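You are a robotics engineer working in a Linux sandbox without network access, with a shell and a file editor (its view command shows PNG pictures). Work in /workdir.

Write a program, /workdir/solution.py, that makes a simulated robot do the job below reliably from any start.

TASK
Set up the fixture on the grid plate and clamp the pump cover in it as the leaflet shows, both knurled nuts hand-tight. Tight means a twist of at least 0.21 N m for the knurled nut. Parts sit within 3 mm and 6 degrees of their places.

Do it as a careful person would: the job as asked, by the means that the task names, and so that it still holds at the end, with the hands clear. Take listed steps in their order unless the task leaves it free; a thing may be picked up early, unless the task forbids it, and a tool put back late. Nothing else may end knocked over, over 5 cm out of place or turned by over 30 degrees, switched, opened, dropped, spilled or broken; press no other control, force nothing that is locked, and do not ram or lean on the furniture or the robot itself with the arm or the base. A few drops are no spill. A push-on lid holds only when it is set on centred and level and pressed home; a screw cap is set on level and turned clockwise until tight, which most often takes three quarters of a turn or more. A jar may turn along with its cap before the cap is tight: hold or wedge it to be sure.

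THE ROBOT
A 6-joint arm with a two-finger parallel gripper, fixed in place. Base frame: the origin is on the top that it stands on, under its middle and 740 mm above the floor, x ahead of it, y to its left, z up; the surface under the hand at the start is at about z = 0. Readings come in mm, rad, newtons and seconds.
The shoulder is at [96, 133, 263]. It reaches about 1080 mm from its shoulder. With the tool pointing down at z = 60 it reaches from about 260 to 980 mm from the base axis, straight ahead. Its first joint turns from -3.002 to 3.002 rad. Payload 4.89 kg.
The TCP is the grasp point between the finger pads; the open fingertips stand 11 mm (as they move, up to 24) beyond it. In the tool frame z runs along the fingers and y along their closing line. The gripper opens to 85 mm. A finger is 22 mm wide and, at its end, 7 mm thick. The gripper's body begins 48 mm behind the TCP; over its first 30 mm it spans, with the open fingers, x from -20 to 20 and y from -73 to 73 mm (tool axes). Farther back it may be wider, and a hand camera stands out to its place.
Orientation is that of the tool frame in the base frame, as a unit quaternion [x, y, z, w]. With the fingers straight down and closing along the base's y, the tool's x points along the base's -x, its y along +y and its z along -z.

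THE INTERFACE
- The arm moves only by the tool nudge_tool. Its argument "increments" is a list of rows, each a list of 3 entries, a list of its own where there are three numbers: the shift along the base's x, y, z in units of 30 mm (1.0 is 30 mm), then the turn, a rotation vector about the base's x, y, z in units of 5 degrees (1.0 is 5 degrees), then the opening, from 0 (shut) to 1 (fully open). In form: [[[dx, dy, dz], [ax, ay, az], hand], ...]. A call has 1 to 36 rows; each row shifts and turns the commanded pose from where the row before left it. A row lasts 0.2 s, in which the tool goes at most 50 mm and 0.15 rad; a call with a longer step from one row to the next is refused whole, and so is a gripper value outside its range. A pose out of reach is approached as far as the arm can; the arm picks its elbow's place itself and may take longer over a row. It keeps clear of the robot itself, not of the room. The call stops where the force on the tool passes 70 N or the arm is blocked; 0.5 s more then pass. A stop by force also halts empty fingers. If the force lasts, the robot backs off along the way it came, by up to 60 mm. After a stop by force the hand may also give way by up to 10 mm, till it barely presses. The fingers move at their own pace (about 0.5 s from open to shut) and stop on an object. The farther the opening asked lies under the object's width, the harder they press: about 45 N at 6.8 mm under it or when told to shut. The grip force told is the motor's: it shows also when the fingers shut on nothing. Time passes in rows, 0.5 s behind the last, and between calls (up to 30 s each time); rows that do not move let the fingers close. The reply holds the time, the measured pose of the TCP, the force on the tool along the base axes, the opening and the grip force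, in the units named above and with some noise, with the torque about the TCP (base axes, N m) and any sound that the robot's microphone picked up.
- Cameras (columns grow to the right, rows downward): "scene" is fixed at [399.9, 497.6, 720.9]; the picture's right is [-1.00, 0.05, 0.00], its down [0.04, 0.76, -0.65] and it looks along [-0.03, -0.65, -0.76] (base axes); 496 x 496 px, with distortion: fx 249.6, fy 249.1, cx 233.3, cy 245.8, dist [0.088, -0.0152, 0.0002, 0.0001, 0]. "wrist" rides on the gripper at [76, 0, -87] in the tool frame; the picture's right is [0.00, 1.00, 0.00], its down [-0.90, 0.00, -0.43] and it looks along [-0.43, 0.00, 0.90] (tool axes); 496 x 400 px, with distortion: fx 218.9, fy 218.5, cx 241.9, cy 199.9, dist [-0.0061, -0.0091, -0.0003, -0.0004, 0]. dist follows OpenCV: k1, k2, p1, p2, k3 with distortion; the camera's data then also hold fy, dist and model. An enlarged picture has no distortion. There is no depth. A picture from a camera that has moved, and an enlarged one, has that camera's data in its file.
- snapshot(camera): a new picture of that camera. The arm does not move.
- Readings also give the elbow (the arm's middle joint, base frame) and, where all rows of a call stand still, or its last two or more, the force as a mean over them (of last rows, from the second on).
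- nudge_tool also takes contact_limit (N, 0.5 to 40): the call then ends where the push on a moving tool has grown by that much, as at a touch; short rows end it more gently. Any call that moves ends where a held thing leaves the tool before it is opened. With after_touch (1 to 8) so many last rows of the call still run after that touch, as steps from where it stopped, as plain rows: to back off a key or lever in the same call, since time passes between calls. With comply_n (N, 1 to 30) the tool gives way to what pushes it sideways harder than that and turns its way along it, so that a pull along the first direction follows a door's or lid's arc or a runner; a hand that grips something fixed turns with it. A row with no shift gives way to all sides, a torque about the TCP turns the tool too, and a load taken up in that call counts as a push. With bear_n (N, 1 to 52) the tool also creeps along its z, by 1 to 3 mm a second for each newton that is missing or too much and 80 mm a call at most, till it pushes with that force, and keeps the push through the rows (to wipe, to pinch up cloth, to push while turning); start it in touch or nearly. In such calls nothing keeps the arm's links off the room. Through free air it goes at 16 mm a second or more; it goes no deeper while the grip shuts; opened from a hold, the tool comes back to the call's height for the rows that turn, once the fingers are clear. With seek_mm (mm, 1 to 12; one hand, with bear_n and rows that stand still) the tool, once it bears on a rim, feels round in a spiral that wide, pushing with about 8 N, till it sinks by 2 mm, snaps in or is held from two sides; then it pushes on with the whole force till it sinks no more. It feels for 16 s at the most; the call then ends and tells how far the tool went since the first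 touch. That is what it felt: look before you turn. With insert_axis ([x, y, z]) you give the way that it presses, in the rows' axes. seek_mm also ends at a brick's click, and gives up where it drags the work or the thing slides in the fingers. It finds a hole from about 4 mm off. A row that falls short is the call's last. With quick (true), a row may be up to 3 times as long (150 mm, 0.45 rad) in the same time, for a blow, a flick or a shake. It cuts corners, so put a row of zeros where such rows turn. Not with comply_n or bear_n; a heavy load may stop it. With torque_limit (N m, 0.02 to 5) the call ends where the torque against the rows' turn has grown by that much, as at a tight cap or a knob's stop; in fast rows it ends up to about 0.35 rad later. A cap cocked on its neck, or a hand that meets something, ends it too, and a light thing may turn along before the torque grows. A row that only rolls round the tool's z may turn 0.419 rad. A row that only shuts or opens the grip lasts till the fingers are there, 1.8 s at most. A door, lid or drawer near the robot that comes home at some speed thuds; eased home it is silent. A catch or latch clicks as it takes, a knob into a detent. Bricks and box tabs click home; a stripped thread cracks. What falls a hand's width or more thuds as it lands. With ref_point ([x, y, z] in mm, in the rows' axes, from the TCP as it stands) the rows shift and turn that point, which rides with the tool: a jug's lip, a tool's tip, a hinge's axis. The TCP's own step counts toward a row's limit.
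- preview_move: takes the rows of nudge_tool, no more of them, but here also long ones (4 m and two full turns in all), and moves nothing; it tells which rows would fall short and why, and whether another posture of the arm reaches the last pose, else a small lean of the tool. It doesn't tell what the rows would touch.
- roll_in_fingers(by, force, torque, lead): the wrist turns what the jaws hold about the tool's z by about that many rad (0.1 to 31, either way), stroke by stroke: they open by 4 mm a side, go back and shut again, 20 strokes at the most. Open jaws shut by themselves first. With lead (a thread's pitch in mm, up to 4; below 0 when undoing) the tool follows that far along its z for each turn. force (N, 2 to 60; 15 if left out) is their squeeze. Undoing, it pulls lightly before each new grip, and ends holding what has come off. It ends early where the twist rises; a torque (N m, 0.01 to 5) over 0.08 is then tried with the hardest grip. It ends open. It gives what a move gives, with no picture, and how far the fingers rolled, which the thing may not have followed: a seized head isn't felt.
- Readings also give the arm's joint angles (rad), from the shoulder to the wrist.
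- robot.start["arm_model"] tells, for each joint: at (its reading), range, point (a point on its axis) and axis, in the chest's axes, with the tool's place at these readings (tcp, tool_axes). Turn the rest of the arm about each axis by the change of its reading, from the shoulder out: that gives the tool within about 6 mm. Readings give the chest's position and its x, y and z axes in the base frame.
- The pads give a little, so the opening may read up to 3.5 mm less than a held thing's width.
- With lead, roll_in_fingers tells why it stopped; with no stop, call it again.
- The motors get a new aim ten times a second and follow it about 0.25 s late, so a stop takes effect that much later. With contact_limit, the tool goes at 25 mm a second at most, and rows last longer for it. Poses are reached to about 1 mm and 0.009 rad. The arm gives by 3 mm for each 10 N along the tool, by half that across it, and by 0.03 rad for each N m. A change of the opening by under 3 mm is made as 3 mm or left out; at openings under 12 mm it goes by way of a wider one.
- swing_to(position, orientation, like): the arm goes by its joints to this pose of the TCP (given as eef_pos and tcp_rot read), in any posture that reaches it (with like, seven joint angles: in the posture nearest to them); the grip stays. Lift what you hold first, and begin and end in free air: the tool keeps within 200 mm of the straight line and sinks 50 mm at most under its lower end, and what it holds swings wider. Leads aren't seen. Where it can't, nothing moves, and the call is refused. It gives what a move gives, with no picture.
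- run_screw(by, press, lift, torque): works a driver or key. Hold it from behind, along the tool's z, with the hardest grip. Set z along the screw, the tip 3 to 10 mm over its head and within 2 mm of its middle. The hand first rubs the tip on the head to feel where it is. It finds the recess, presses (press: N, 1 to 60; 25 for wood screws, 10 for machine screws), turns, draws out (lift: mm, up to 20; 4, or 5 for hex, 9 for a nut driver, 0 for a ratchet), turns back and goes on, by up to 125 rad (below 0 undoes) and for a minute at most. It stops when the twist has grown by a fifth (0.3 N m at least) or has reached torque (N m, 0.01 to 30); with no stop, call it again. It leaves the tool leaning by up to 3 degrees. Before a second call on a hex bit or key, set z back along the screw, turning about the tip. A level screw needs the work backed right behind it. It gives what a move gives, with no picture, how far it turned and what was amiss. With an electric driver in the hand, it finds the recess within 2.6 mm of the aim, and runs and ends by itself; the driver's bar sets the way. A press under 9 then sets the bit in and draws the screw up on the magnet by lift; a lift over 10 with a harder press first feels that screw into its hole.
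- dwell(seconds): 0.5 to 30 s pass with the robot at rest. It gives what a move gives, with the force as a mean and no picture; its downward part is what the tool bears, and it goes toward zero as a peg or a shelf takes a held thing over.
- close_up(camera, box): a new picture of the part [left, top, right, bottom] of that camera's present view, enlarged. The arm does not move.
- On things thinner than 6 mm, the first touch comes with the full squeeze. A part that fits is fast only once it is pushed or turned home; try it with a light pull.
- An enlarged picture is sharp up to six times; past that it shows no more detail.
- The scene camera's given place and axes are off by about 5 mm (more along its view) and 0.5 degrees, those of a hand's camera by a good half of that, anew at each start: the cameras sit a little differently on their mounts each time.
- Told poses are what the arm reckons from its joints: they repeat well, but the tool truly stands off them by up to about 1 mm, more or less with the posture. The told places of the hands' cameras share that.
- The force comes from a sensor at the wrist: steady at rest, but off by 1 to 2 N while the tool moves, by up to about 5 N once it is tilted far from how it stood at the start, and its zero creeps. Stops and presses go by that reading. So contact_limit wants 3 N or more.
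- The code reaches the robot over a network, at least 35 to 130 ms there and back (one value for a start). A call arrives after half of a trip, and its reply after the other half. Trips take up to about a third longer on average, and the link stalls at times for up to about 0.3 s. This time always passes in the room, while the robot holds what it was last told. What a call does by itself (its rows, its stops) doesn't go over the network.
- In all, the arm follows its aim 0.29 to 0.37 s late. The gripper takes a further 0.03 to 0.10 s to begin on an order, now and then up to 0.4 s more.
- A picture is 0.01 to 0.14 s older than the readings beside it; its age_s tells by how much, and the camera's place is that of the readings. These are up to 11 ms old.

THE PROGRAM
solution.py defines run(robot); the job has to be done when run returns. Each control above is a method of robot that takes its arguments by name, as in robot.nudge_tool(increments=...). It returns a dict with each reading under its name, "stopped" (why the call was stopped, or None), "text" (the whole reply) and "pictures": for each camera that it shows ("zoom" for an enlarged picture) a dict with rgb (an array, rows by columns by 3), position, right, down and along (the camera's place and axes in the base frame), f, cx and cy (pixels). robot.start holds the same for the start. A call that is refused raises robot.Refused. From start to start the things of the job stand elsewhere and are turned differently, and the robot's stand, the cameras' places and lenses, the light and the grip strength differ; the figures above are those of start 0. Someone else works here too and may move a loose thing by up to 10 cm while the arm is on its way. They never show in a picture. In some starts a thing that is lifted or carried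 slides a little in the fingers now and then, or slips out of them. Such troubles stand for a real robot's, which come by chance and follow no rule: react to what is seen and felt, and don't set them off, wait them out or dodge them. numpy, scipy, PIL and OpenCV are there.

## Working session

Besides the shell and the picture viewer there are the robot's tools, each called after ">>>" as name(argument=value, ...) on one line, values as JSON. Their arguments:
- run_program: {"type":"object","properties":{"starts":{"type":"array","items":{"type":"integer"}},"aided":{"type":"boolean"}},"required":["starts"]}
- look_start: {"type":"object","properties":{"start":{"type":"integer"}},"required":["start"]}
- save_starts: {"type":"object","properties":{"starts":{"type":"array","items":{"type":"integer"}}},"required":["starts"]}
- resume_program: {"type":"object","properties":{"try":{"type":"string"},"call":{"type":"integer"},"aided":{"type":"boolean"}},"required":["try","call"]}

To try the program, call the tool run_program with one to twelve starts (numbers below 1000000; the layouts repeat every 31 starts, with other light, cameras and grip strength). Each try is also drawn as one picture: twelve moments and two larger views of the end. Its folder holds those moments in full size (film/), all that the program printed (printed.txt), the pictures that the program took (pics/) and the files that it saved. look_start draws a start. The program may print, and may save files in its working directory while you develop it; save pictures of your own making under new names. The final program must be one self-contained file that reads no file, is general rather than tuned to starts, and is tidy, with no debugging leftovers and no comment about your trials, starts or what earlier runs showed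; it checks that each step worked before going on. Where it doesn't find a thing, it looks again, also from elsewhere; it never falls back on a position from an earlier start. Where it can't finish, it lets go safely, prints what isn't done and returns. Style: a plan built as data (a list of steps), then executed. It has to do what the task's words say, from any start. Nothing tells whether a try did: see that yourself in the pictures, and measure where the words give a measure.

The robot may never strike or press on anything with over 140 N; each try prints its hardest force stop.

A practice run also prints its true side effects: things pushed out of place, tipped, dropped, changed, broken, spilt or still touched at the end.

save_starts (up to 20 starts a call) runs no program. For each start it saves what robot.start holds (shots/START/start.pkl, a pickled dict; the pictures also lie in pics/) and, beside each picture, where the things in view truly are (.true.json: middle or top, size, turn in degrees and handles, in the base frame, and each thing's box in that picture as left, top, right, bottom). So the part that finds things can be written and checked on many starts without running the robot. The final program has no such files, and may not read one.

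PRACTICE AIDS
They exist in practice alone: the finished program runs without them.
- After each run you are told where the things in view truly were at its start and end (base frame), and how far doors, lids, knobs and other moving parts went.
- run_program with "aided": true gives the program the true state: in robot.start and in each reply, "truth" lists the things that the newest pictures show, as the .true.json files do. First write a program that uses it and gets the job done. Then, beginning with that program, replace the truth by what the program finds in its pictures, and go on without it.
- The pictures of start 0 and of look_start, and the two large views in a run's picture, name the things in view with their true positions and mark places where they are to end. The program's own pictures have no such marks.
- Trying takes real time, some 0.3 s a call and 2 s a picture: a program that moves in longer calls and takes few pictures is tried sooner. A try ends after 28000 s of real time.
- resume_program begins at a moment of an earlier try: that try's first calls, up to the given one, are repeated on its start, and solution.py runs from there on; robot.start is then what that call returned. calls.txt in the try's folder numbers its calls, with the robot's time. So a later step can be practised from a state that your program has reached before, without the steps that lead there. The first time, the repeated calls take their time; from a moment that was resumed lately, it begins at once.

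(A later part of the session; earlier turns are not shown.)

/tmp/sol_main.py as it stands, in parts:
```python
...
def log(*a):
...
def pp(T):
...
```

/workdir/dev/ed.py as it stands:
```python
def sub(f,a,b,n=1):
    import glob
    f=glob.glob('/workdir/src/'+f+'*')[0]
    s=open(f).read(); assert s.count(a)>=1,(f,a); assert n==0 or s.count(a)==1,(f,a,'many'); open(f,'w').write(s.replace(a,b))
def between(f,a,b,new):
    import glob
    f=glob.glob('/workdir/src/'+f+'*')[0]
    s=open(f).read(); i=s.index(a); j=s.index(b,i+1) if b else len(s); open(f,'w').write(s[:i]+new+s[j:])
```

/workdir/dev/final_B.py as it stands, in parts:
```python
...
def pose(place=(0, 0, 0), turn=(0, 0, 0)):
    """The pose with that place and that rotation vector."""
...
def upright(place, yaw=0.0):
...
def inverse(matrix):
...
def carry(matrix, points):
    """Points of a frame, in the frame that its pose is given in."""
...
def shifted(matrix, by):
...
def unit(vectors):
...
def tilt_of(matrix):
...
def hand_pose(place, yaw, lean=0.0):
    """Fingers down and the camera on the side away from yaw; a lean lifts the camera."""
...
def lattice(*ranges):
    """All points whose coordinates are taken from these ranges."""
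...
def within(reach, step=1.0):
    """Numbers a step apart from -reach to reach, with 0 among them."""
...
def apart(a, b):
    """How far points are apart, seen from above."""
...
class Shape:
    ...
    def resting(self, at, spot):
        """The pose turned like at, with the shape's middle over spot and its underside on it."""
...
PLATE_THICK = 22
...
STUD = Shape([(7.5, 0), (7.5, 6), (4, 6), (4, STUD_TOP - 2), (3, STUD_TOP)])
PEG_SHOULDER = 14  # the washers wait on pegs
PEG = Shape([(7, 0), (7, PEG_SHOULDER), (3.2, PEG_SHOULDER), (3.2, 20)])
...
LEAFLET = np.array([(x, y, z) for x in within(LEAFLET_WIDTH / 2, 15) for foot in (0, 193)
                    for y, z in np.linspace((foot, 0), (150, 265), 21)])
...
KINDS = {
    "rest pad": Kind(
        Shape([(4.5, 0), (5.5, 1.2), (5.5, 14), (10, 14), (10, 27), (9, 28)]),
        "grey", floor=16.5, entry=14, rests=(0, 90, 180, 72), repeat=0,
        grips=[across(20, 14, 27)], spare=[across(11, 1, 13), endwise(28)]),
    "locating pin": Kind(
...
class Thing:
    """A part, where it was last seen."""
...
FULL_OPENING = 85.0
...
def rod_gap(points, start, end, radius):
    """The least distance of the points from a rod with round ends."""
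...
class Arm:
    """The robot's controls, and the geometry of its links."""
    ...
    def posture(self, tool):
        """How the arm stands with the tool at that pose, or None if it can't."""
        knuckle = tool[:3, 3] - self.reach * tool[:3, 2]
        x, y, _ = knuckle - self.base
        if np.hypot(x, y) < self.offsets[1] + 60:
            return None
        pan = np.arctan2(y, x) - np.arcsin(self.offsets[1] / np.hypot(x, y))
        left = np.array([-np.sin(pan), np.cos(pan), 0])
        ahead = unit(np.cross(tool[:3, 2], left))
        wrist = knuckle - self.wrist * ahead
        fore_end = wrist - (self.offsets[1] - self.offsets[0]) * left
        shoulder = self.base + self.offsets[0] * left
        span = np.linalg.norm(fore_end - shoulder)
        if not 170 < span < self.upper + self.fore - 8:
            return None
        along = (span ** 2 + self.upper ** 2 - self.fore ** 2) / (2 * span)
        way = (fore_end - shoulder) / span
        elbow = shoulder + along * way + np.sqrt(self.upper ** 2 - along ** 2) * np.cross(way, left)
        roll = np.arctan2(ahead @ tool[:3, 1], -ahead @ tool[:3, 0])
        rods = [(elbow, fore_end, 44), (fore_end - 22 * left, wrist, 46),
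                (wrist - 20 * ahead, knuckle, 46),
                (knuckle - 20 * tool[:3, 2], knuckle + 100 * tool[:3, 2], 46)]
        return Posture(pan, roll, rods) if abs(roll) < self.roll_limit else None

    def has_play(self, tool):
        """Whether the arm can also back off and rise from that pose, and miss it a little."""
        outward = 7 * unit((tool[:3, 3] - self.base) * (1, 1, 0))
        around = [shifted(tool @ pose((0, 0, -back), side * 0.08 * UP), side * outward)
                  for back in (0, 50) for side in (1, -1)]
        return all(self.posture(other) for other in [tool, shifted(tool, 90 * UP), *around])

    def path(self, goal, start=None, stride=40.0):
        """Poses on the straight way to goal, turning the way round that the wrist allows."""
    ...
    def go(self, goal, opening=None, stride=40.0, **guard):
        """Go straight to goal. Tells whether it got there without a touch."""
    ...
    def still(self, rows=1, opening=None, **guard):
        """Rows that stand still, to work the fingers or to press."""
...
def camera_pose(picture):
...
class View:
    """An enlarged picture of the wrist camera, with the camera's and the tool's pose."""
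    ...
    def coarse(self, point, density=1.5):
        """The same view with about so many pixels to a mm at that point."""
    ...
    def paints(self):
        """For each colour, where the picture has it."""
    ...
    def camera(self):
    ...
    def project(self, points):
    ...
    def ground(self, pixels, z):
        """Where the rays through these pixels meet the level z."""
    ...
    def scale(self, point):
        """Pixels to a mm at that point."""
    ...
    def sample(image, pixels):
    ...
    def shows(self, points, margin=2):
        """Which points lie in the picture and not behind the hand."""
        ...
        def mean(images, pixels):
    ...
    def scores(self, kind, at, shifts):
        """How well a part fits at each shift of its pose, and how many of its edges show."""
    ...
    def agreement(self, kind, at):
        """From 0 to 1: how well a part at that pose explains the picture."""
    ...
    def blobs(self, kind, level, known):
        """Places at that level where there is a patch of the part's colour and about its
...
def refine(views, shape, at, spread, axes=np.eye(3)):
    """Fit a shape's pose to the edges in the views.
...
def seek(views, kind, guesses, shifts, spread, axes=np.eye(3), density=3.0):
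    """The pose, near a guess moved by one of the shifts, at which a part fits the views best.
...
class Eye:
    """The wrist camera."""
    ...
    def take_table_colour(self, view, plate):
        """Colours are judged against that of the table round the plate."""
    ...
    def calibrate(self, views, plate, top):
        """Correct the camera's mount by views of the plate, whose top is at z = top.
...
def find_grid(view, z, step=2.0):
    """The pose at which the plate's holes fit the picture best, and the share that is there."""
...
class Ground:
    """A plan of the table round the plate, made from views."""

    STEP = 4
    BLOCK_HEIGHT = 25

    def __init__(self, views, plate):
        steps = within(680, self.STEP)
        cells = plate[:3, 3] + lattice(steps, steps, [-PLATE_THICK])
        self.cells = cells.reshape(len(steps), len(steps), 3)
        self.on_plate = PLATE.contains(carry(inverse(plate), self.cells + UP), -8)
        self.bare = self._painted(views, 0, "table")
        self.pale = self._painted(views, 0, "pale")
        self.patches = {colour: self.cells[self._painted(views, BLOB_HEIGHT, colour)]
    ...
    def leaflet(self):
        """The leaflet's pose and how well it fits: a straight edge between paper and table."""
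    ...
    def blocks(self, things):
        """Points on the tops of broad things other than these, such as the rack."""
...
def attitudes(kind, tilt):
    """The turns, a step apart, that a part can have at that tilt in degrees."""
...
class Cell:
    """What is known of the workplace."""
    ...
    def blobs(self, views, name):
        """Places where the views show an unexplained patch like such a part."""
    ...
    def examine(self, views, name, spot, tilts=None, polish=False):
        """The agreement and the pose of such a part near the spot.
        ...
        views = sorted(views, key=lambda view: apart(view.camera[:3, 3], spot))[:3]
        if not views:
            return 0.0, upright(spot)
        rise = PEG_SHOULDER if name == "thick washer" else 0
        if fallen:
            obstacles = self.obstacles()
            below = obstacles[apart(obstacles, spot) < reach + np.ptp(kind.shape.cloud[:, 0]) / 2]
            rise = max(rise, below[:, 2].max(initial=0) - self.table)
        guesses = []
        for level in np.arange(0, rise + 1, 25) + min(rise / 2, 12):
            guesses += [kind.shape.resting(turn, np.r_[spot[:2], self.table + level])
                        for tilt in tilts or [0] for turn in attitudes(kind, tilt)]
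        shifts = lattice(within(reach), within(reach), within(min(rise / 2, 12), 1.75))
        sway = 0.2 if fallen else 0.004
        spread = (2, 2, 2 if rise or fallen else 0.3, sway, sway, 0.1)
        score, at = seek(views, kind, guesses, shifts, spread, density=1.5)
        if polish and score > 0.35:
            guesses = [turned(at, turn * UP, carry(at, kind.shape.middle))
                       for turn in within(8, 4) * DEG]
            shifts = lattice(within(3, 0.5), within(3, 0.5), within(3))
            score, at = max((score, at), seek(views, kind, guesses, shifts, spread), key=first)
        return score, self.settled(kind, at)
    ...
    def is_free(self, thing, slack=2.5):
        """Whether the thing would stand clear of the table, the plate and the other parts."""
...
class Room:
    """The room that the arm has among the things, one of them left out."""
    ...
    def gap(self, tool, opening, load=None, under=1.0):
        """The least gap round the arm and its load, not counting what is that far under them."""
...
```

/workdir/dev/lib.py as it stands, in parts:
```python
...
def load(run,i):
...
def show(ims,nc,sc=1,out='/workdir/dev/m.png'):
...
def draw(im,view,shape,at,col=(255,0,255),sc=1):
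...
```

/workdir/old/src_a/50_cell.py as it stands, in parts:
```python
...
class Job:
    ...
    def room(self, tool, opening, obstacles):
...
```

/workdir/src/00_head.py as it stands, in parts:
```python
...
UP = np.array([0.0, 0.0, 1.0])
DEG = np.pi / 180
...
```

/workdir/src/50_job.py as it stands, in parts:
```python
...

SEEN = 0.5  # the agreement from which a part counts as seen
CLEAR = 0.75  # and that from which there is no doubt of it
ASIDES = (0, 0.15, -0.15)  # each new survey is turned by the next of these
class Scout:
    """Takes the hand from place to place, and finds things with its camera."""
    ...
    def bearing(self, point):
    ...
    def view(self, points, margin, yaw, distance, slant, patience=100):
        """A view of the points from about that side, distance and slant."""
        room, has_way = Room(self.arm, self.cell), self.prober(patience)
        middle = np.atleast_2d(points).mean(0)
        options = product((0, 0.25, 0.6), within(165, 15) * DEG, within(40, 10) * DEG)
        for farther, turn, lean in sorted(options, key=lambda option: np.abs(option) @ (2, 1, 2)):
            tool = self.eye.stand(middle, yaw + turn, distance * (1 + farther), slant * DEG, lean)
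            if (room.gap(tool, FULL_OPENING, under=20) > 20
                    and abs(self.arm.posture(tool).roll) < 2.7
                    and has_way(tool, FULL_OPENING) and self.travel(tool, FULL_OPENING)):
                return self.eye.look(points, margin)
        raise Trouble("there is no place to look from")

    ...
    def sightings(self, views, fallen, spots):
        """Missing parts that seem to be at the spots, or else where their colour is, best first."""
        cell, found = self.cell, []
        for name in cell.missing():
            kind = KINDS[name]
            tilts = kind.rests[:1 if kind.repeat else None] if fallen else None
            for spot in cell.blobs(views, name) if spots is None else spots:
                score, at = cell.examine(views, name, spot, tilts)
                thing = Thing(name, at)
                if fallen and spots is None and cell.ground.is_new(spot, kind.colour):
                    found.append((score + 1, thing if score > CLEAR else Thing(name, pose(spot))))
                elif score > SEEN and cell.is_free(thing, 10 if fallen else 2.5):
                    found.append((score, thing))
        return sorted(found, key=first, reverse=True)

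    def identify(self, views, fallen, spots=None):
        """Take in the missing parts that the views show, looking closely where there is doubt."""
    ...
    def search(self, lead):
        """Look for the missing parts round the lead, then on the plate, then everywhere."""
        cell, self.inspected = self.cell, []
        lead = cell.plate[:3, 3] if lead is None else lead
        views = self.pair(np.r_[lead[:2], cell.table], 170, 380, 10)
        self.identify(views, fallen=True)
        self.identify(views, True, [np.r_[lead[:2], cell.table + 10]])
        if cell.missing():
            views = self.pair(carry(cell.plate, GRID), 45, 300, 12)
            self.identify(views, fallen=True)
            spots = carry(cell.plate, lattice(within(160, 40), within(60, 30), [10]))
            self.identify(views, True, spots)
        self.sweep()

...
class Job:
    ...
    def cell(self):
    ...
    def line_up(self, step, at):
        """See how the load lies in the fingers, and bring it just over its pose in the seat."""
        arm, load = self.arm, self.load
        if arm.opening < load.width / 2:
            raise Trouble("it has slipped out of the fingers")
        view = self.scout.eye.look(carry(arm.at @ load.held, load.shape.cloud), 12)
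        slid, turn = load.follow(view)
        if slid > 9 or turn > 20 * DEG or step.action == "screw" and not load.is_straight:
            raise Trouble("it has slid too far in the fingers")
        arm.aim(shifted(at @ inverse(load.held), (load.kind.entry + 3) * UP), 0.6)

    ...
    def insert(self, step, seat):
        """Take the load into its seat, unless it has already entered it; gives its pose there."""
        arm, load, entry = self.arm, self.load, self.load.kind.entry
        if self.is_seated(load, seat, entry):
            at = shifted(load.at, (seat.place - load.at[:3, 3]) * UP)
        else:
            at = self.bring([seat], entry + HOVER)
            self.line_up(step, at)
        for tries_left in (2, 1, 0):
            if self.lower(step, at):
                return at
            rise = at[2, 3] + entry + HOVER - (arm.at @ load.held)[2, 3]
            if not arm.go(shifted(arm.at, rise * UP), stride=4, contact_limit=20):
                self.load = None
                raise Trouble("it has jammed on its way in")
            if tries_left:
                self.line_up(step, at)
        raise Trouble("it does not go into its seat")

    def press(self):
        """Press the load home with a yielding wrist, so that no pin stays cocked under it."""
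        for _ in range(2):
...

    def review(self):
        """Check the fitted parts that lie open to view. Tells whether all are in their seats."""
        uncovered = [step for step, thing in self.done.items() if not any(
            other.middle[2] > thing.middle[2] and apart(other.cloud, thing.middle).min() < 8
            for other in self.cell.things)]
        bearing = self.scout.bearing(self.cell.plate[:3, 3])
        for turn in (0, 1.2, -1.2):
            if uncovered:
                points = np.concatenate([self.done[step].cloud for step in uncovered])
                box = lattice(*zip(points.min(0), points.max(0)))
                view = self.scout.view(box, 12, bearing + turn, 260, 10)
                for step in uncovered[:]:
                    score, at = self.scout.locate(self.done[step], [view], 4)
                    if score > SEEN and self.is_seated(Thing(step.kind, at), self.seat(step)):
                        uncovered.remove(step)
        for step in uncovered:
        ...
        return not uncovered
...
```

View /workdir/dev/m.png

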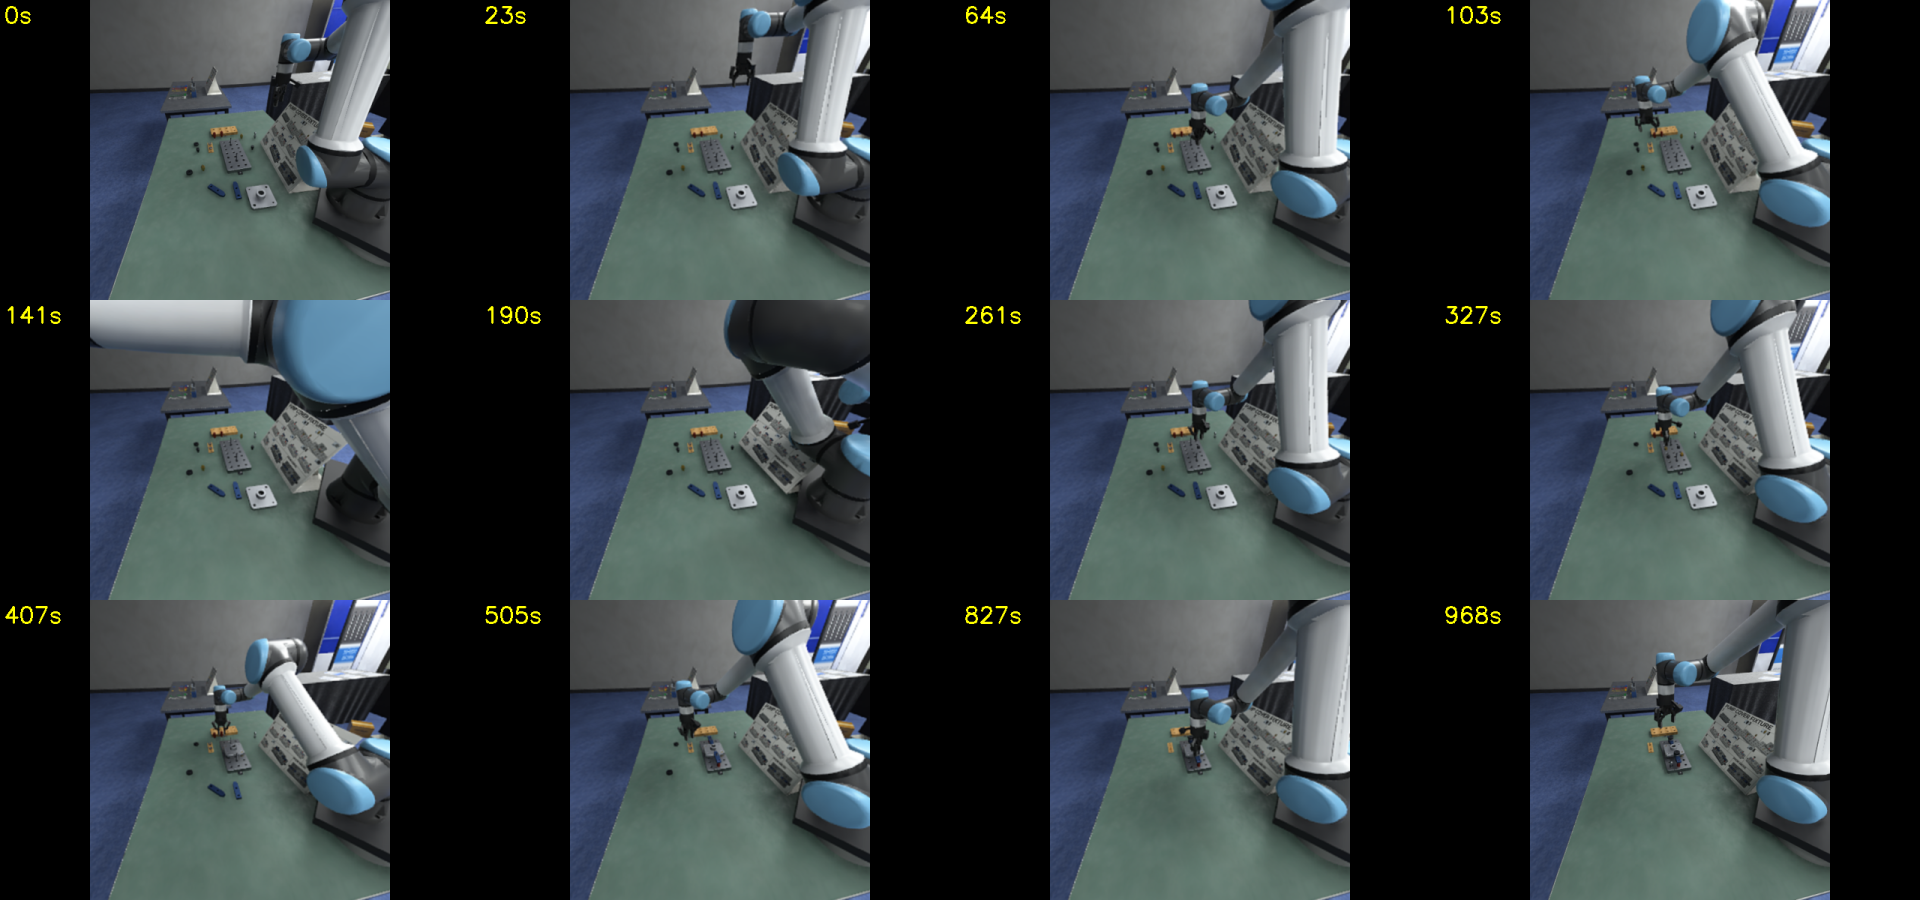

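```bash
cd /workdir/dev && cat > rec.py <<'E'
from lib import *
import json
class R: pass
def arm_of(n):
    r=R(); r.start=pickle.load(open(f'/workdir/shots/{n}/start.pkl','rb')); return Arm(r)
def pics(run):
    L=[l.split() for l in open(f'/workdir/runs/{run}/calls.txt')]; C=[l for l in L if l[3]=='close_up']
    F=sorted(glob.glob(f'/workdir/runs/{run}/pics/*_zoom.json'),key=lambda f:int(f.split('/')[-1].split('_')[0]))
    out={}
    for l,f in zip(C,F):
        p=json.load(open(f)); p['file']=f[:-4]+'png'; p['t']=float(l[1]); out[int(l[0])]=p
    return out
def view_of(p,eye,opening=85):
    p=dict(p,rgb=cv2.imread(p['file'])[:,:,::-1].copy()); v=View(p,eye,camera_pose(p)@inverse(eye.mount),opening); v.index=0; v.truth=None; return v
E
cat > t.py <<'E'
from rec import *
a=arm_of(131); e=Eye(a); P=pics('054_start131'); print(a.base,a.offsets,a.upper,a.fore)
tool=camera_pose(P[108])@inverse(e.mount); print('131',a.posture(tool) is not None,[a.posture(shifted(tool,z*UP)) is not None for z in (1,3,6,12)],tool[:3,3],a.has_play(tool))
a=arm_of(129); e=Eye(a); P=pics('054_start129'); print(a.base)
leaf=carry(upright((314,-226,0),131*DEG)@pose((0,-96.5,0)),LEAFLET)
for k,p in P.items():
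    if p['t']<235:
        tool=camera_pose(p)@inverse(e.mount); q=a.posture(tool)
        if q is None: print(k,'none'); continue
        left=np.array([-np.sin(q.pan),np.cos(q.pan),0]); g=rod_gap(leaf,a.base,a.base+155*left,70)
        if g<25 and q.pan<-1.2: print(k,p['t'],round(q.pan/DEG),round(g))
print('static',rod_gap(leaf,a.base,a.base+UP,70))
E
python3 t.py; cd ..; python3 dev/pm.py runs/054_start129 75 250 9 0.33
```

```text
[ 60.   0. 263.] [  7.01 134.05] 425.05422742208566 391.9492441630676
131 True [True, True, True, True] [ 910.34 -435.76  118.  ] False
[ 59.8   0.  263. ]
112 112.8 -107 -3
126 130.7 -95 18
147 172.8 -130 -46
static 57.7244775164461
99 99
```

View /workdir/dev/m.png

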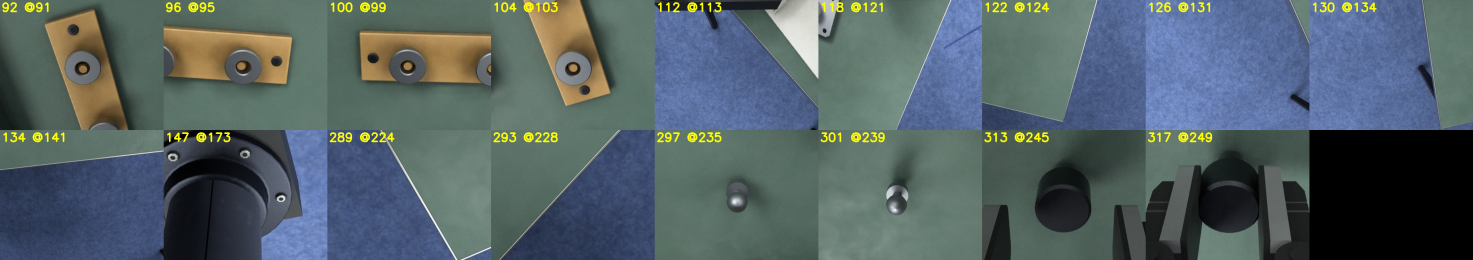

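```bash
cd /workdir/dev && cat >> rec.py <<'E'
def rebuild(n,run,until=110):
    a=arm_of(n); s=Scout(a); e=s.eye; P=pics(run); K=sorted(P)
    v=view_of(P[K[1]],e); plate,share=find_grid(v,PLATE_THICK); e.take_table_colour(v,plate); s.cell=c=Cell(plate)
    high=[k for k in K[2:] if P[k]['position'][2]>400]; low=[k for k in K[2:] if P[k]['position'][2]<400][:6]
    c.plate,share=e.calibrate([view_of(P[k],e) for k in low],plate,21.8)
    s.views=[view_of(P[k],e) for k in high if P[k]['t']<until]
    c.ground=Ground(s.views,c.plate); c.leaflet=carry(c.ground.leaflet()[0],LEAFLET)
    return a,s,c,P
E
cat > t.py <<'E'
from rec import *
a,s,c,P=rebuild(131,'054_start131'); e=s.eye
tool=camera_pose(P[108])@inverse(e.mount); room=Room(a,c); hub=c.plate[:3,3]+220*UP
print(pp(tool),a.posture(tool)[:2]); 
for t in a.path(hand_pose(hub,s.bearing(hub)),tool)[:5]: print(pp(t),[round(room.gap(shifted(t,z*UP),85,None,15)) if a.posture(shifted(t,z*UP)) else None for z in (0,6,12,30)])
print('play',[a.posture(shifted(tool,d*unit((tool[:3,3]-a.base)*(1,1,0)))) is not None for d in (0,.5,1,2,4,7)])
a,s,c,P=rebuild(129,'054_start129')
for name in ['datum ball']:
    for sp in c.blobs(s.views,name):
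        sc,at=c.examine(s.views,name,sp)
        if sc>.35 or apart(sp,(578,-352))<40: print(sp,round(sc,2),at[:3,3])
print('true spot',c.examine(s.views,'datum ball',np.array([578,-352,14.]))[0])
ims=[]
for v in s.views:
    p=np.array([578,-352,25.])
    if v.shows(p):
        u=v.project(p).astype(int); pad=np.pad(v.rgb,((60,60),(60,60),(0,0))); m=np.pad(v.paints['grey'],60)
        ims+=[pad[u[1]:u[1]+120,u[0]:u[0]+120],np.dstack([m[u[1]:u[1]+120,u[0]:u[0]+120]*255]*3)]
show(ims,6,2)
E
python3 t.py
```

```text
[910.34, -435.76, 118.0, 109.72, 122.15, -19.14] (np.float64(-0.5457894059746462), np.float64(0.8882252849758636))
[910.34, -435.76, 118.0, 109.72, 122.15, -19.14] [126, 127, 128, None]
[885.41, -408.94, 129.25, 104.06, 129.7, -18.66] [145, 148, 150, 159]
[860.48, -382.12, 140.51, 97.86, 136.92, -17.88] [144, 147, 150, 160]
[835.55, -355.3, 151.76, 91.12, 143.78, -16.82] [144, 147, 150, 161]
[810.62, -328.48, 163.02, 83.87, 150.2, -15.49] [148, 152, 156, 168]
play [True, True, True, False, False, False]
[ 535.33 -219.62   13.8 ] 0.67 [ 532.66 -221.49   -0.2 ]
[703.71 161.15  13.8 ] 0.6 [699.54 147.12  -0.2 ]
[709.81 148.36  13.8 ] 0.63 [702.28 142.11  -0.2 ]
[753.74 -75.48  13.8 ] 0.61 [750.85 -73.85  -0.2 ]
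[ 789.52 -109.12   13.8 ] 0.63 [ 787.05 -111.51   -0.2 ]
[807.91 -17.29  13.8 ] 0.71 [804.88 -15.3   -0.2 ]
[864.69 -60.99  13.8 ] 0.5 [858.73 -61.33  -0.2 ]
[ 766.02 -258.3    13.8 ] 0.4 [ 769.86 -265.34   -0.2 ]
[ 579.58 -352.8    13.8 ] 0.48 [ 581.25 -349.79   -0.2 ]
true spot 0.4736897459265218
```

View /workdir/dev/m.png

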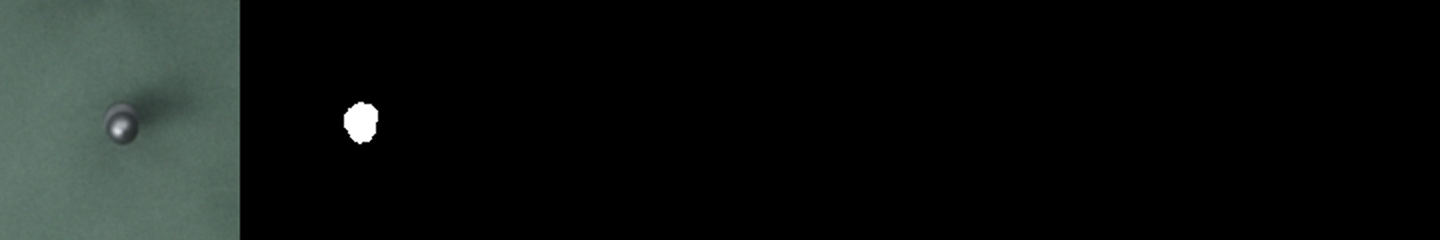

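```bash
cd /workdir/dev && cat > t.py <<'E'
from rec import *
a,s,c,P=rebuild(127,'054_start127'); e=s.eye
c.furniture=c.ground.blocks([])
V=[view_of(P[k],e) for k in (298,302)]
rays=[(v.camera[:3,3],unit(v.ground(v.size/2,0)-v.camera[:3,3])) for v in V]
A=sum(np.eye(3)-np.outer(d,d) for o,d in rays); spot=np.linalg.solve(A,sum((np.eye(3)-np.outer(d,d))@o for o,d in rays)); print('spot',spot,'furn',c.furniture[apart(c.furniture,spot)<30][:,2].max(initial=0))
name='locating pin'; k=KINDS[name]
for tilt in (0,90,65,115):
    sc,at=c.examine(V,name,spot,[tilt],polish=True); print(tilt,round(sc,2),carry(at,k.shape.middle),tilt_of(at)/DEG,c.is_free(Thing(name,at)))
best=(0,None)
for z in (30,35,40,45,50):
  for tilt in (75,90,105):
    g=[shifted(t,np.r_[spot[:2],z]-carry(t,k.shape.middle)) for t in attitudes(k,tilt)]
    sc,at=seek(V,k,g,lattice(within(24),within(24),within(2,2)),(2,2,2,.2,.2,.1),density=1.5); 
    if sc>.45: print(z,tilt,round(sc,2),carry(at,k.shape.middle),tilt_of(at)/DEG)
    best=max(best,(sc,at),key=first)
ims=[]
for v in V:
    im=v.rgb.copy(); draw(im,v,k.shape,best[1]); ims+=[im,np.dstack([v.paints['brass']*255]*3)]
show(ims,4,.8)
E
python3 t.py; cd ..; python3 - <<'E'
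L=[l.split() for l in open('runs/054_start127/calls.txt')]
print(sum(l[3]=='close_up' for l in L))
E
```

```text
spot [ 772.08 -384.96   15.22] furn 24.8
0 0.38 [ 765.11 -380.     32.84] 7.278911386985212 True
90 0.41 [ 771.51 -387.29   20.47] 80.77399093684987 True
65 0.43 [ 771.43 -386.67   22.33] 71.94370485143367 True
115 0.4 [ 768.22 -386.31   20.88] 100.70529589920207 True
30 90 0.73 [ 761.27 -388.88   32.44] 89.91295195705563
35 90 0.73 [ 761.27 -388.88   32.44] 89.91367638346006
40 90 0.45 [ 762.38 -385.27   35.96] 84.9524623228134
311
```

View /workdir/dev/m.png

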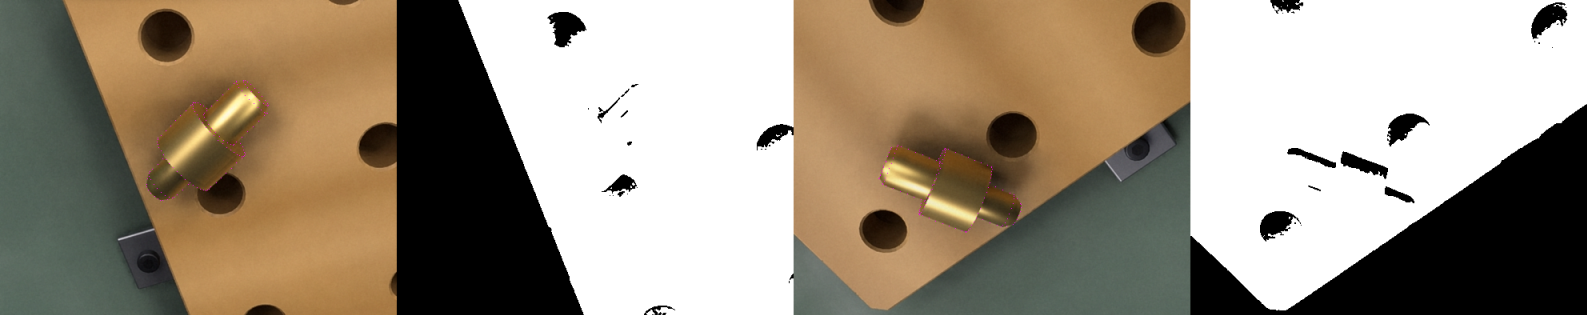

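```bash
cd /workdir/dev && cat > t.py <<'E'
from rec import *
def height(V,centre,r=18):
    out=[]
    for z in np.arange(16,30,.25):
        g=(centre+lattice(within(r,.4),within(r,.4),[z])).reshape(-1,len(within(r,.4)),3)
        ims=[np.log(v.sample(v.rgb.mean(2),v.project(g))+8) for v in V]
        ims=[np.hypot(*np.gradient(cv2.GaussianBlur(i,(0,0),1.2))) for i in ims]
        out.append((np.corrcoef(ims[0].ravel(),ims[1].ravel())[0,1],z))
    return np.round(max(out),2)
a,s,c,P=rebuild(127,'054_start127'); e=s.eye
for ks in ((298,302),(306,310),(238,242)):
    V=[view_of(P[k],e) for k in ks]; p=V[0].ground(V[0].size/2,22)*(1,1,0)
    print(ks,[height(V,p+d).tolist() for d in ((0,0,0),(15,0,0),(-15,0,0),(0,15,0),(0,-15,0))],c.table)
for n,run in ((129,'054_start129'),(131,'054_start131')):
    a,s,c,P=rebuild(n,run); B=c.ground.blocks([]); B=B[(apart(B,carry(c.plate,(-270,0,0)))<130)]; p=B.mean(0)*(1,1,0)
    V=[v for v in s.views if v.shows(p+lattice([-40,40],[-40,40],[22])).all()]
    print(n,len(V),[height([V[i],V[j]],p,40).tolist() for i in range(len(V)) for j in range(i)])
E
python3 t.py; grep -n "BLOCK_HEIGHT" ../src/*.py
```

```text
(298, 302) [[0.42, 21.75], [0.6, 21.75], [0.38, 22.0], [0.68, 21.75], [0.23, 22.25]] -0.1999999999999993
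(306, 310) [[0.8, 21.5], [0.87, 21.5], [0.78, 23.0], [0.46, 23.25], [0.87, 21.25]] -0.1999999999999993
(238, 242) [[0.84, 21.0], [0.87, 21.0], [0.73, 21.75], [0.76, 21.0], [0.86, 21.0]] -0.1999999999999993
129 2 [[0.86, 22.75]]
131 2 [[0.83, 22.5]]
../src/40_eye.py:380:    BLOCK_HEIGHT = 25
../src/40_eye.py:392:                      & ~self._painted(views, self.BLOCK_HEIGHT, "table"))
../src/40_eye.py:423:        return self.cells[(solid & broad) > 0] + self.BLOCK_HEIGHT * UP
```

```bash
cd /workdir && cp -r src src_bak_0310 && cd dev && cat > e.py <<'E'
from ed import *
# shoulder and upper arm
sub('30','''        rods = [(elbow, fore_end, 44), (fore_end - 22 * left, wrist, 46),
''','''        out = wrist - fore_end
        rods = [(shoulder + out - 20 * left, shoulder + out + 20 * left, 70),
                (shoulder + out, elbow + out, 55),
                (elbow, fore_end, 44), (fore_end - 22 * left, wrist, 46),
''')
# views keep away from the limits
sub('50','''            if (room.gap(tool, FULL_OPENING, under=20) > 20
''','''            if (self.arm.has_play(tool) and room.gap(tool, FULL_OPENING, under=20) > 20
''')
between('50','        self.load = None\n        if arm.grip < arm.opening','\n    def review','''        self.load = None
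        if arm.grip < arm.opening or arm.opening < 4:
            arm.still(1, arm.opening + 8)
        if arm.at[2, 3] < 150 or not arm.has_play(arm.at):
            clear = shifted(arm.at @ pose(-25 * UP), 25 * UP)
            options = [shifted(clear, way * arm.outward(clear)) for way in (0, -20, 20, -40, -60)]
            arm.go(next(filter(arm.has_play, options), clear), stride=10)
''')
sub('30','''    def has_play(self, tool):
        """Whether the arm can also back off and rise from that pose, and miss it a little."""
        outward = 7 * unit((tool[:3, 3] - self.base) * (1, 1, 0))
''','''    def outward(self, tool):
        return unit((tool[:3, 3] - self.base) * (1, 1, 0))

    def has_play(self, tool):
        """Whether the arm can also back off and rise from that pose, and miss it a little."""
        outward = 7 * self.outward(tool)
''')
sub('50','''        arm, load = self.arm, self.load
        self.lead = arm.at[:3, 3]
        if load and''','''        arm, load = self.arm, self.load
        if arm.grip < FULL_OPENING:
            self.lead = arm.at[:3, 3]
        if load and''')
# rack
sub('40','''    STEP = 4
    BLOCK_HEIGHT = 25
''','''    STEP = 4
''')
sub('40','self.BLOCK_HEIGHT','RACK_HEIGHT',0)
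sub('20','PEG_SHOULDER = 14 ','RACK_HEIGHT = 22\nPEG_SHOULDER = 14 ')
between('45','        guesses = []\n        for level in','        sway = 0.2','''        guesses = [kind.shape.resting(turn, np.r_[spot[:2], self.table + level])
                   for level in np.arange(0, rise + PLATE_THICK / 2, PLATE_THICK)
                   for tilt in tilts or [0] for turn in attitudes(kind, tilt)]
        shifts = lattice(within(reach), within(reach), within(min(rise, PLATE_THICK / 2), 1.75))
''')
sub('50','''        self.identify(views, True, [np.r_[lead[:2], cell.table + 10]])
''','''        spots = np.r_[lead[:2], cell.table + 10] + lattice(within(90, 30), within(90, 30), [0])
        self.identify(views, True, [spot for spot in spots if apart(spot, lead) < 1
                                    or apart(cell.furniture, spot).min(initial=np.inf) < 8])
''')
# sightings
sub('50','''SEEN = 0.5  # the agreement from which a part counts as seen
''','''GLIMPSED = 0.38  # the agreement, in a survey, from which a part is worth a closer look
SEEN = 0.5  # that from which it counts as seen
''')
sub('50','''        cell, found = self.cell, []
''','''        cell, found = self.cell, []
        least = GLIMPSED if views is self.views else SEEN
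''')
sub('50','''                elif score > SEEN and cell.is_free(thing, 10 if fallen else 2.5):
                    found.append((score, thing))
''','''                elif score > least and cell.is_free(thing, 10 if fallen else 2.5):
                    found.append((score, thing))
        found = [(score, thing) for score, thing in found if apart(thing.middle, self.arm.base) > 170]
''')
E
python3 e.py; cat > t.py <<'E'
from rec import *
import time
a,s,c,P=rebuild(127,'054_start127'); e=s.eye
c.furniture=c.ground.blocks([])
V=[view_of(P[k],e) for k in (298,302)]
name='locating pin'; k=KINDS[name]
for spot in ([772,-385,15.],[750,-400,32.],[761,-375,20.]):
    sc,at=c.examine(V,name,np.array(spot),[90],polish=True); print(round(sc,2),carry(at,k.shape.middle),tilt_of(at)/DEG,c.is_free(Thing(name,at)))
V=[view_of(P[k],e) for k in (230,234)]
rays=[(v.camera[:3,3],unit(v.ground(v.size/2,0)-v.camera[:3,3])) for v in V]
lead=V[0].ground(V[0].size/2,0); print('lead~',lead)
spots = np.r_[lead[:2], c.table + 10] + lattice(within(90, 30), within(90, 30), [0])
spots=[sp for sp in spots if apart(sp, lead) < 1 or apart(c.furniture, sp).min(initial=np.inf) < 8]
t=time.time(); R=[]
for sp in spots:
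    sc,at=c.examine(V,name,sp,k.rests); R.append((round(sc,2),carry(at,k.shape.middle).round().tolist(),round(tilt_of(at)/DEG)))
print(len(spots),time.time()-t); [print(r) for r in sorted(R,reverse=True)[:8]]
E
python3 t.py
```

```text
0.41 [ 771.73 -386.86   20.4 ] 77.00759381231057 True
0.41 [ 771.5  -387.3    20.45] 80.95925255278078 True
0.73 [ 761.27 -388.88   31.8 ] 89.99999999999991 True
lead~ [ 709.53 -379.28    0.  ]
18 13.037851572036743
(np.float64(0.63), [822.0, -349.0, 25.0], 73)
(np.float64(0.62), [772.0, -386.0, 13.0], 90)
(np.float64(0.61), [763.0, -389.0, 29.0], 83)
(np.float64(0.6), [752.0, -419.0, 19.0], 76)
(np.float64(0.59), [759.0, -381.0, 52.0], 6)
(np.float64(0.58), [730.0, -330.0, 24.0], 90)
(np.float64(0.58), [696.0, -365.0, 24.0], 90)
(np.float64(0.58), [696.0, -365.0, 21.0], 90)
```

```bash
cd /workdir/dev && cat > t.py <<'E'
from rec import *
a,s,c,P=rebuild(127,'054_start127'); e=s.eye
c.furniture=c.ground.blocks([])
name='locating pin'; k=KINDS[name]; spot=np.array([772,-385,15.])
for ks,spot in (((298,302),spot),((230,234),np.array([770,-380,10.]))):
  V=[view_of(P[j],e) for j in ks]
  G=[k.shape.resting(t,np.r_[spot[:2],c.table+l]) for l in (0,22) for t in attitudes(k,90)]
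  shifts=lattice(within(20),within(20),within(11,1.75)); co=[v.coarse(spot,1.5) for v in V]; R=[]
  print('scale',[round(v.scale(spot),2) for v in co])
  for at in G:
    sc,w=zip(*(v.scores(k,at,shifts) for v in co)); tot=np.average(sc,0,w); i=tot.argmax(); R.append((tot[i],shifted(at,shifts[i]),[x[i] for x in sc]))
  R.sort(key=first,reverse=True)
  for r,at,each in R[:9]:
    b=at
    for st in (co,V): b=refine(st,k.shape,b,(2,2,2,.2,.2,.1))
    print(round(r,3),np.round(each,2),carry(at,k.shape.middle),round(np.arctan2(at[1,2],at[0,2])/DEG),'->',np.round([v.agreement(k,b) for v in V],2),carry(b,k.shape.middle),round(np.arctan2(b[1,2],b[0,2])/DEG))
E
python3 t.py
```

```text
scale [np.float64(1.36), np.float64(1.37)]
0.456 [0.49 0.42] [ 773.  -388.    16.8] 75 -> [0.48 0.32] [ 772.57 -386.79   18.14] 70
0.456 [0.5  0.41] [ 768.  -385.    20.3] 60 -> [0.41 0.33] [ 769.23 -384.46   20.3 ] 58
0.446 [0.5  0.39] [ 773.  -387.    20.3] -105 -> [0.37 0.33] [ 772.92 -387.81   20.62] -108
0.446 [0.48 0.41] [ 771.  -386.    20.3] -120 -> [0.42 0.39] [ 771.39 -386.75   20.07] -118
0.442 [0.44 0.45] [ 763.  -392.    42.3] -105 -> [0.22 0.39] [ 762.21 -390.78   43.95] -108
0.442 [0.49 0.4 ] [ 767.  -383.    20.3] 45 -> [0.31 0.33] [ 767.97 -383.99   21.17] 50
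0.44 [0.47 0.4 ] [ 772.  -389.    21.3] 75 -> [0.45 0.32] [ 771.72 -387.78   21.61] 74
0.439 [0.47 0.41] [ 768.   -383.     18.55] -135 -> [0.4  0.36] [ 769.35 -384.87   17.14] -130
0.437 [0.45 0.42] [ 761.  -389.    31.8] -15 -> [0.72 0.73] [ 761.27 -388.88   32.44] -17
scale [np.float64(1.1), np.float64(1.17)]
0.516 [0.55 0.47] [ 768.   -385.     18.55] -135 -> [0.64 0.59] [ 770.38 -385.7    15.63] -126
0.515 [0.56 0.48] [ 771.   -386.     11.55] -120 -> [0.71 0.56] [ 772.43 -385.76   10.22] -123
0.51 [0.55 0.47] [ 768.   -386.     23.05] 60 -> [0.59 0.55] [ 770.51 -386.91   23.43] 68
0.505 [0.53 0.48] [ 775.  -387.    13.3] -105 -> [0.63 0.55] [ 775.53 -387.17   10.92] -108
0.501 [0.53 0.47] [ 766.   -385.     23.05] -135 -> [0.64 0.62] [ 769.53 -386.18   19.34] -125
0.499 [0.56 0.44] [ 769.  -386.    16.8] 60 -> [0.61 0.53] [ 770.14 -386.01   19.63] 61
0.486 [0.51 0.47] [ 761.  -389.    31.8] -15 -> [0.65 0.61] [ 762.61 -388.45   30.04] -21
0.479 [0.52 0.44] [ 764.   -390.     26.55] 165 -> [0.66 0.49] [ 764.48 -388.09   24.67] 165
0.476 [0.54 0.39] [ 765.  -384.    21.3] 45 -> [0.7  0.55] [ 769.1  -385.57   18.54] 56
```

```bash
cd /workdir && ls src dev && wc -l src/*.py && cat dev/rec.py && cat dev/t.py
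```

```text
dev:
a.png
b.png
b0.txt
b1.txt
ball.png
base.py
bb.sh
bench.pkl
benchA.py
benchB.py
cal0.npy
cal0.py
col.py
cover.png
det.py
dims.py
e.py
e1.py
ed.py
exp_cycle.py
exp_head.py
final_9ae8.py
final_B.py
fit0.py
h-90.png
h0.png
h90.png
heel.png
inject.py
leaf.py
lib.py
m.png
mk_exp.sh
mkbench.py
mont.py
mos.py
moved.py
nut.png
odd.py
pad.png
pin.png
plan.py
plan2.py
pm.py
rack.py
rec.py
resume.py
s1.png
s2.png
stud.png
sum.py
t.py
t1.py
t2.py
t3.py
t4.py
t5.py
t6.py
t7.py
tile.py
trk.py
util.py
views.py
washer.png
x_head.py

src:
00_head.py
05_debug.py
10_geom.py
20_things.py
30_arm.py
40_eye.py
45_cell.py
48_room.py
50_job.py
   54 src/00_head.py
   30 src/05_debug.py
  201 src/10_geom.py
  102 src/20_things.py
  193 src/30_arm.py
  441 src/40_eye.py
  117 src/45_cell.py
  190 src/48_room.py
  666 src/50_job.py
 1994 total
from lib import *
import json
class R: pass
def arm_of(n):
    r=R(); r.start=pickle.load(open(f'/workdir/shots/{n}/start.pkl','rb')); return Arm(r)
def pics(run):
    L=[l.split() for l in open(f'/workdir/runs/{run}/calls.txt')]; C=[l for l in L if l[3]=='close_up']
    F=sorted(glob.glob(f'/workdir/runs/{run}/pics/*_zoom.json'),key=lambda f:int(f.split('/')[-1].split('_')[0]))
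    out={}
    for l,f in zip(C,F):
        p=json.load(open(f)); p['file']=f[:-4]+'png'; p['t']=float(l[1]); out[int(l[0])]=p
    return out
def view_of(p,eye,opening=85):
    p=dict(p,rgb=cv2.imread(p['file'])[:,:,::-1].copy()); v=View(p,eye,camera_pose(p)@inverse(eye.mount),opening); v.index=0; v.truth=None; return v
def rebuild(n,run,until=110):
    a=arm_of(n); s=Scout(a); e=s.eye; P=pics(run); K=sorted(P)
    v=view_of(P[K[1]],e); plate,share=find_grid(v,PLATE_THICK); e.take_table_colour(v,plate); s.cell=c=Cell(plate)
    high=[k for k in K[2:] if P[k]['position'][2]>400]; low=[k for k in K[2:] if P[k]['position'][2]<400][:6]
    c.plate,share=e.calibrate([view_of(P[k],e) for k in low],plate,21.8)
    s.views=[view_of(P[k],e) for k in high if P[k]['t']<until]
    c.ground=Ground(s.views,c.plate); c.leaflet=carry(c.ground.leaflet()[0],LEAFLET)
    return a,s,c,P
from rec import *
a,s,c,P=rebuild(127,'054_start127'); e=s.eye
c.furniture=c.ground.blocks([])
name='locating pin'; k=KINDS[name]; spot=np.array([772,-385,15.])
for ks,spot in (((298,302),spot),((230,234),np.array([770,-380,10.]))):
  V=[view_of(P[j],e) for j in ks]
  G=[k.shape.resting(t,np.r_[spot[:2],c.table+l]) for l in (0,22) for t in attitudes(k,90)]
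  shifts=lattice(within(20),within(20),within(11,1.75)); co=[v.coarse(spot,1.5) for v in V]; R=[]
  print('scale',[round(v.scale(spot),2) for v in co])
  for at in G:
    sc,w=zip(*(v.scores(k,at,shifts) for v in co)); tot=np.average(sc,0,w); i=tot.argmax(); R.append((tot[i],shifted(at,shifts[i]),[x[i] for x in sc]))
  R.sort(key=first,reverse=True)
  for r,at,each in R[:9]:
    b=at
    for st in (co,V): b=refine(st,k.shape,b,(2,2,2,.2,.2,.1))
    print(round(r,3),np.round(each,2),carry(at,k.shape.middle),round(np.arctan2(at[1,2],at[0,2])/DEG),'->',np.round([v.agreement(k,b) for v in V],2),carry(b,k.shape.middle),round(np.arctan2(b[1,2],b[0,2])/DEG))
```

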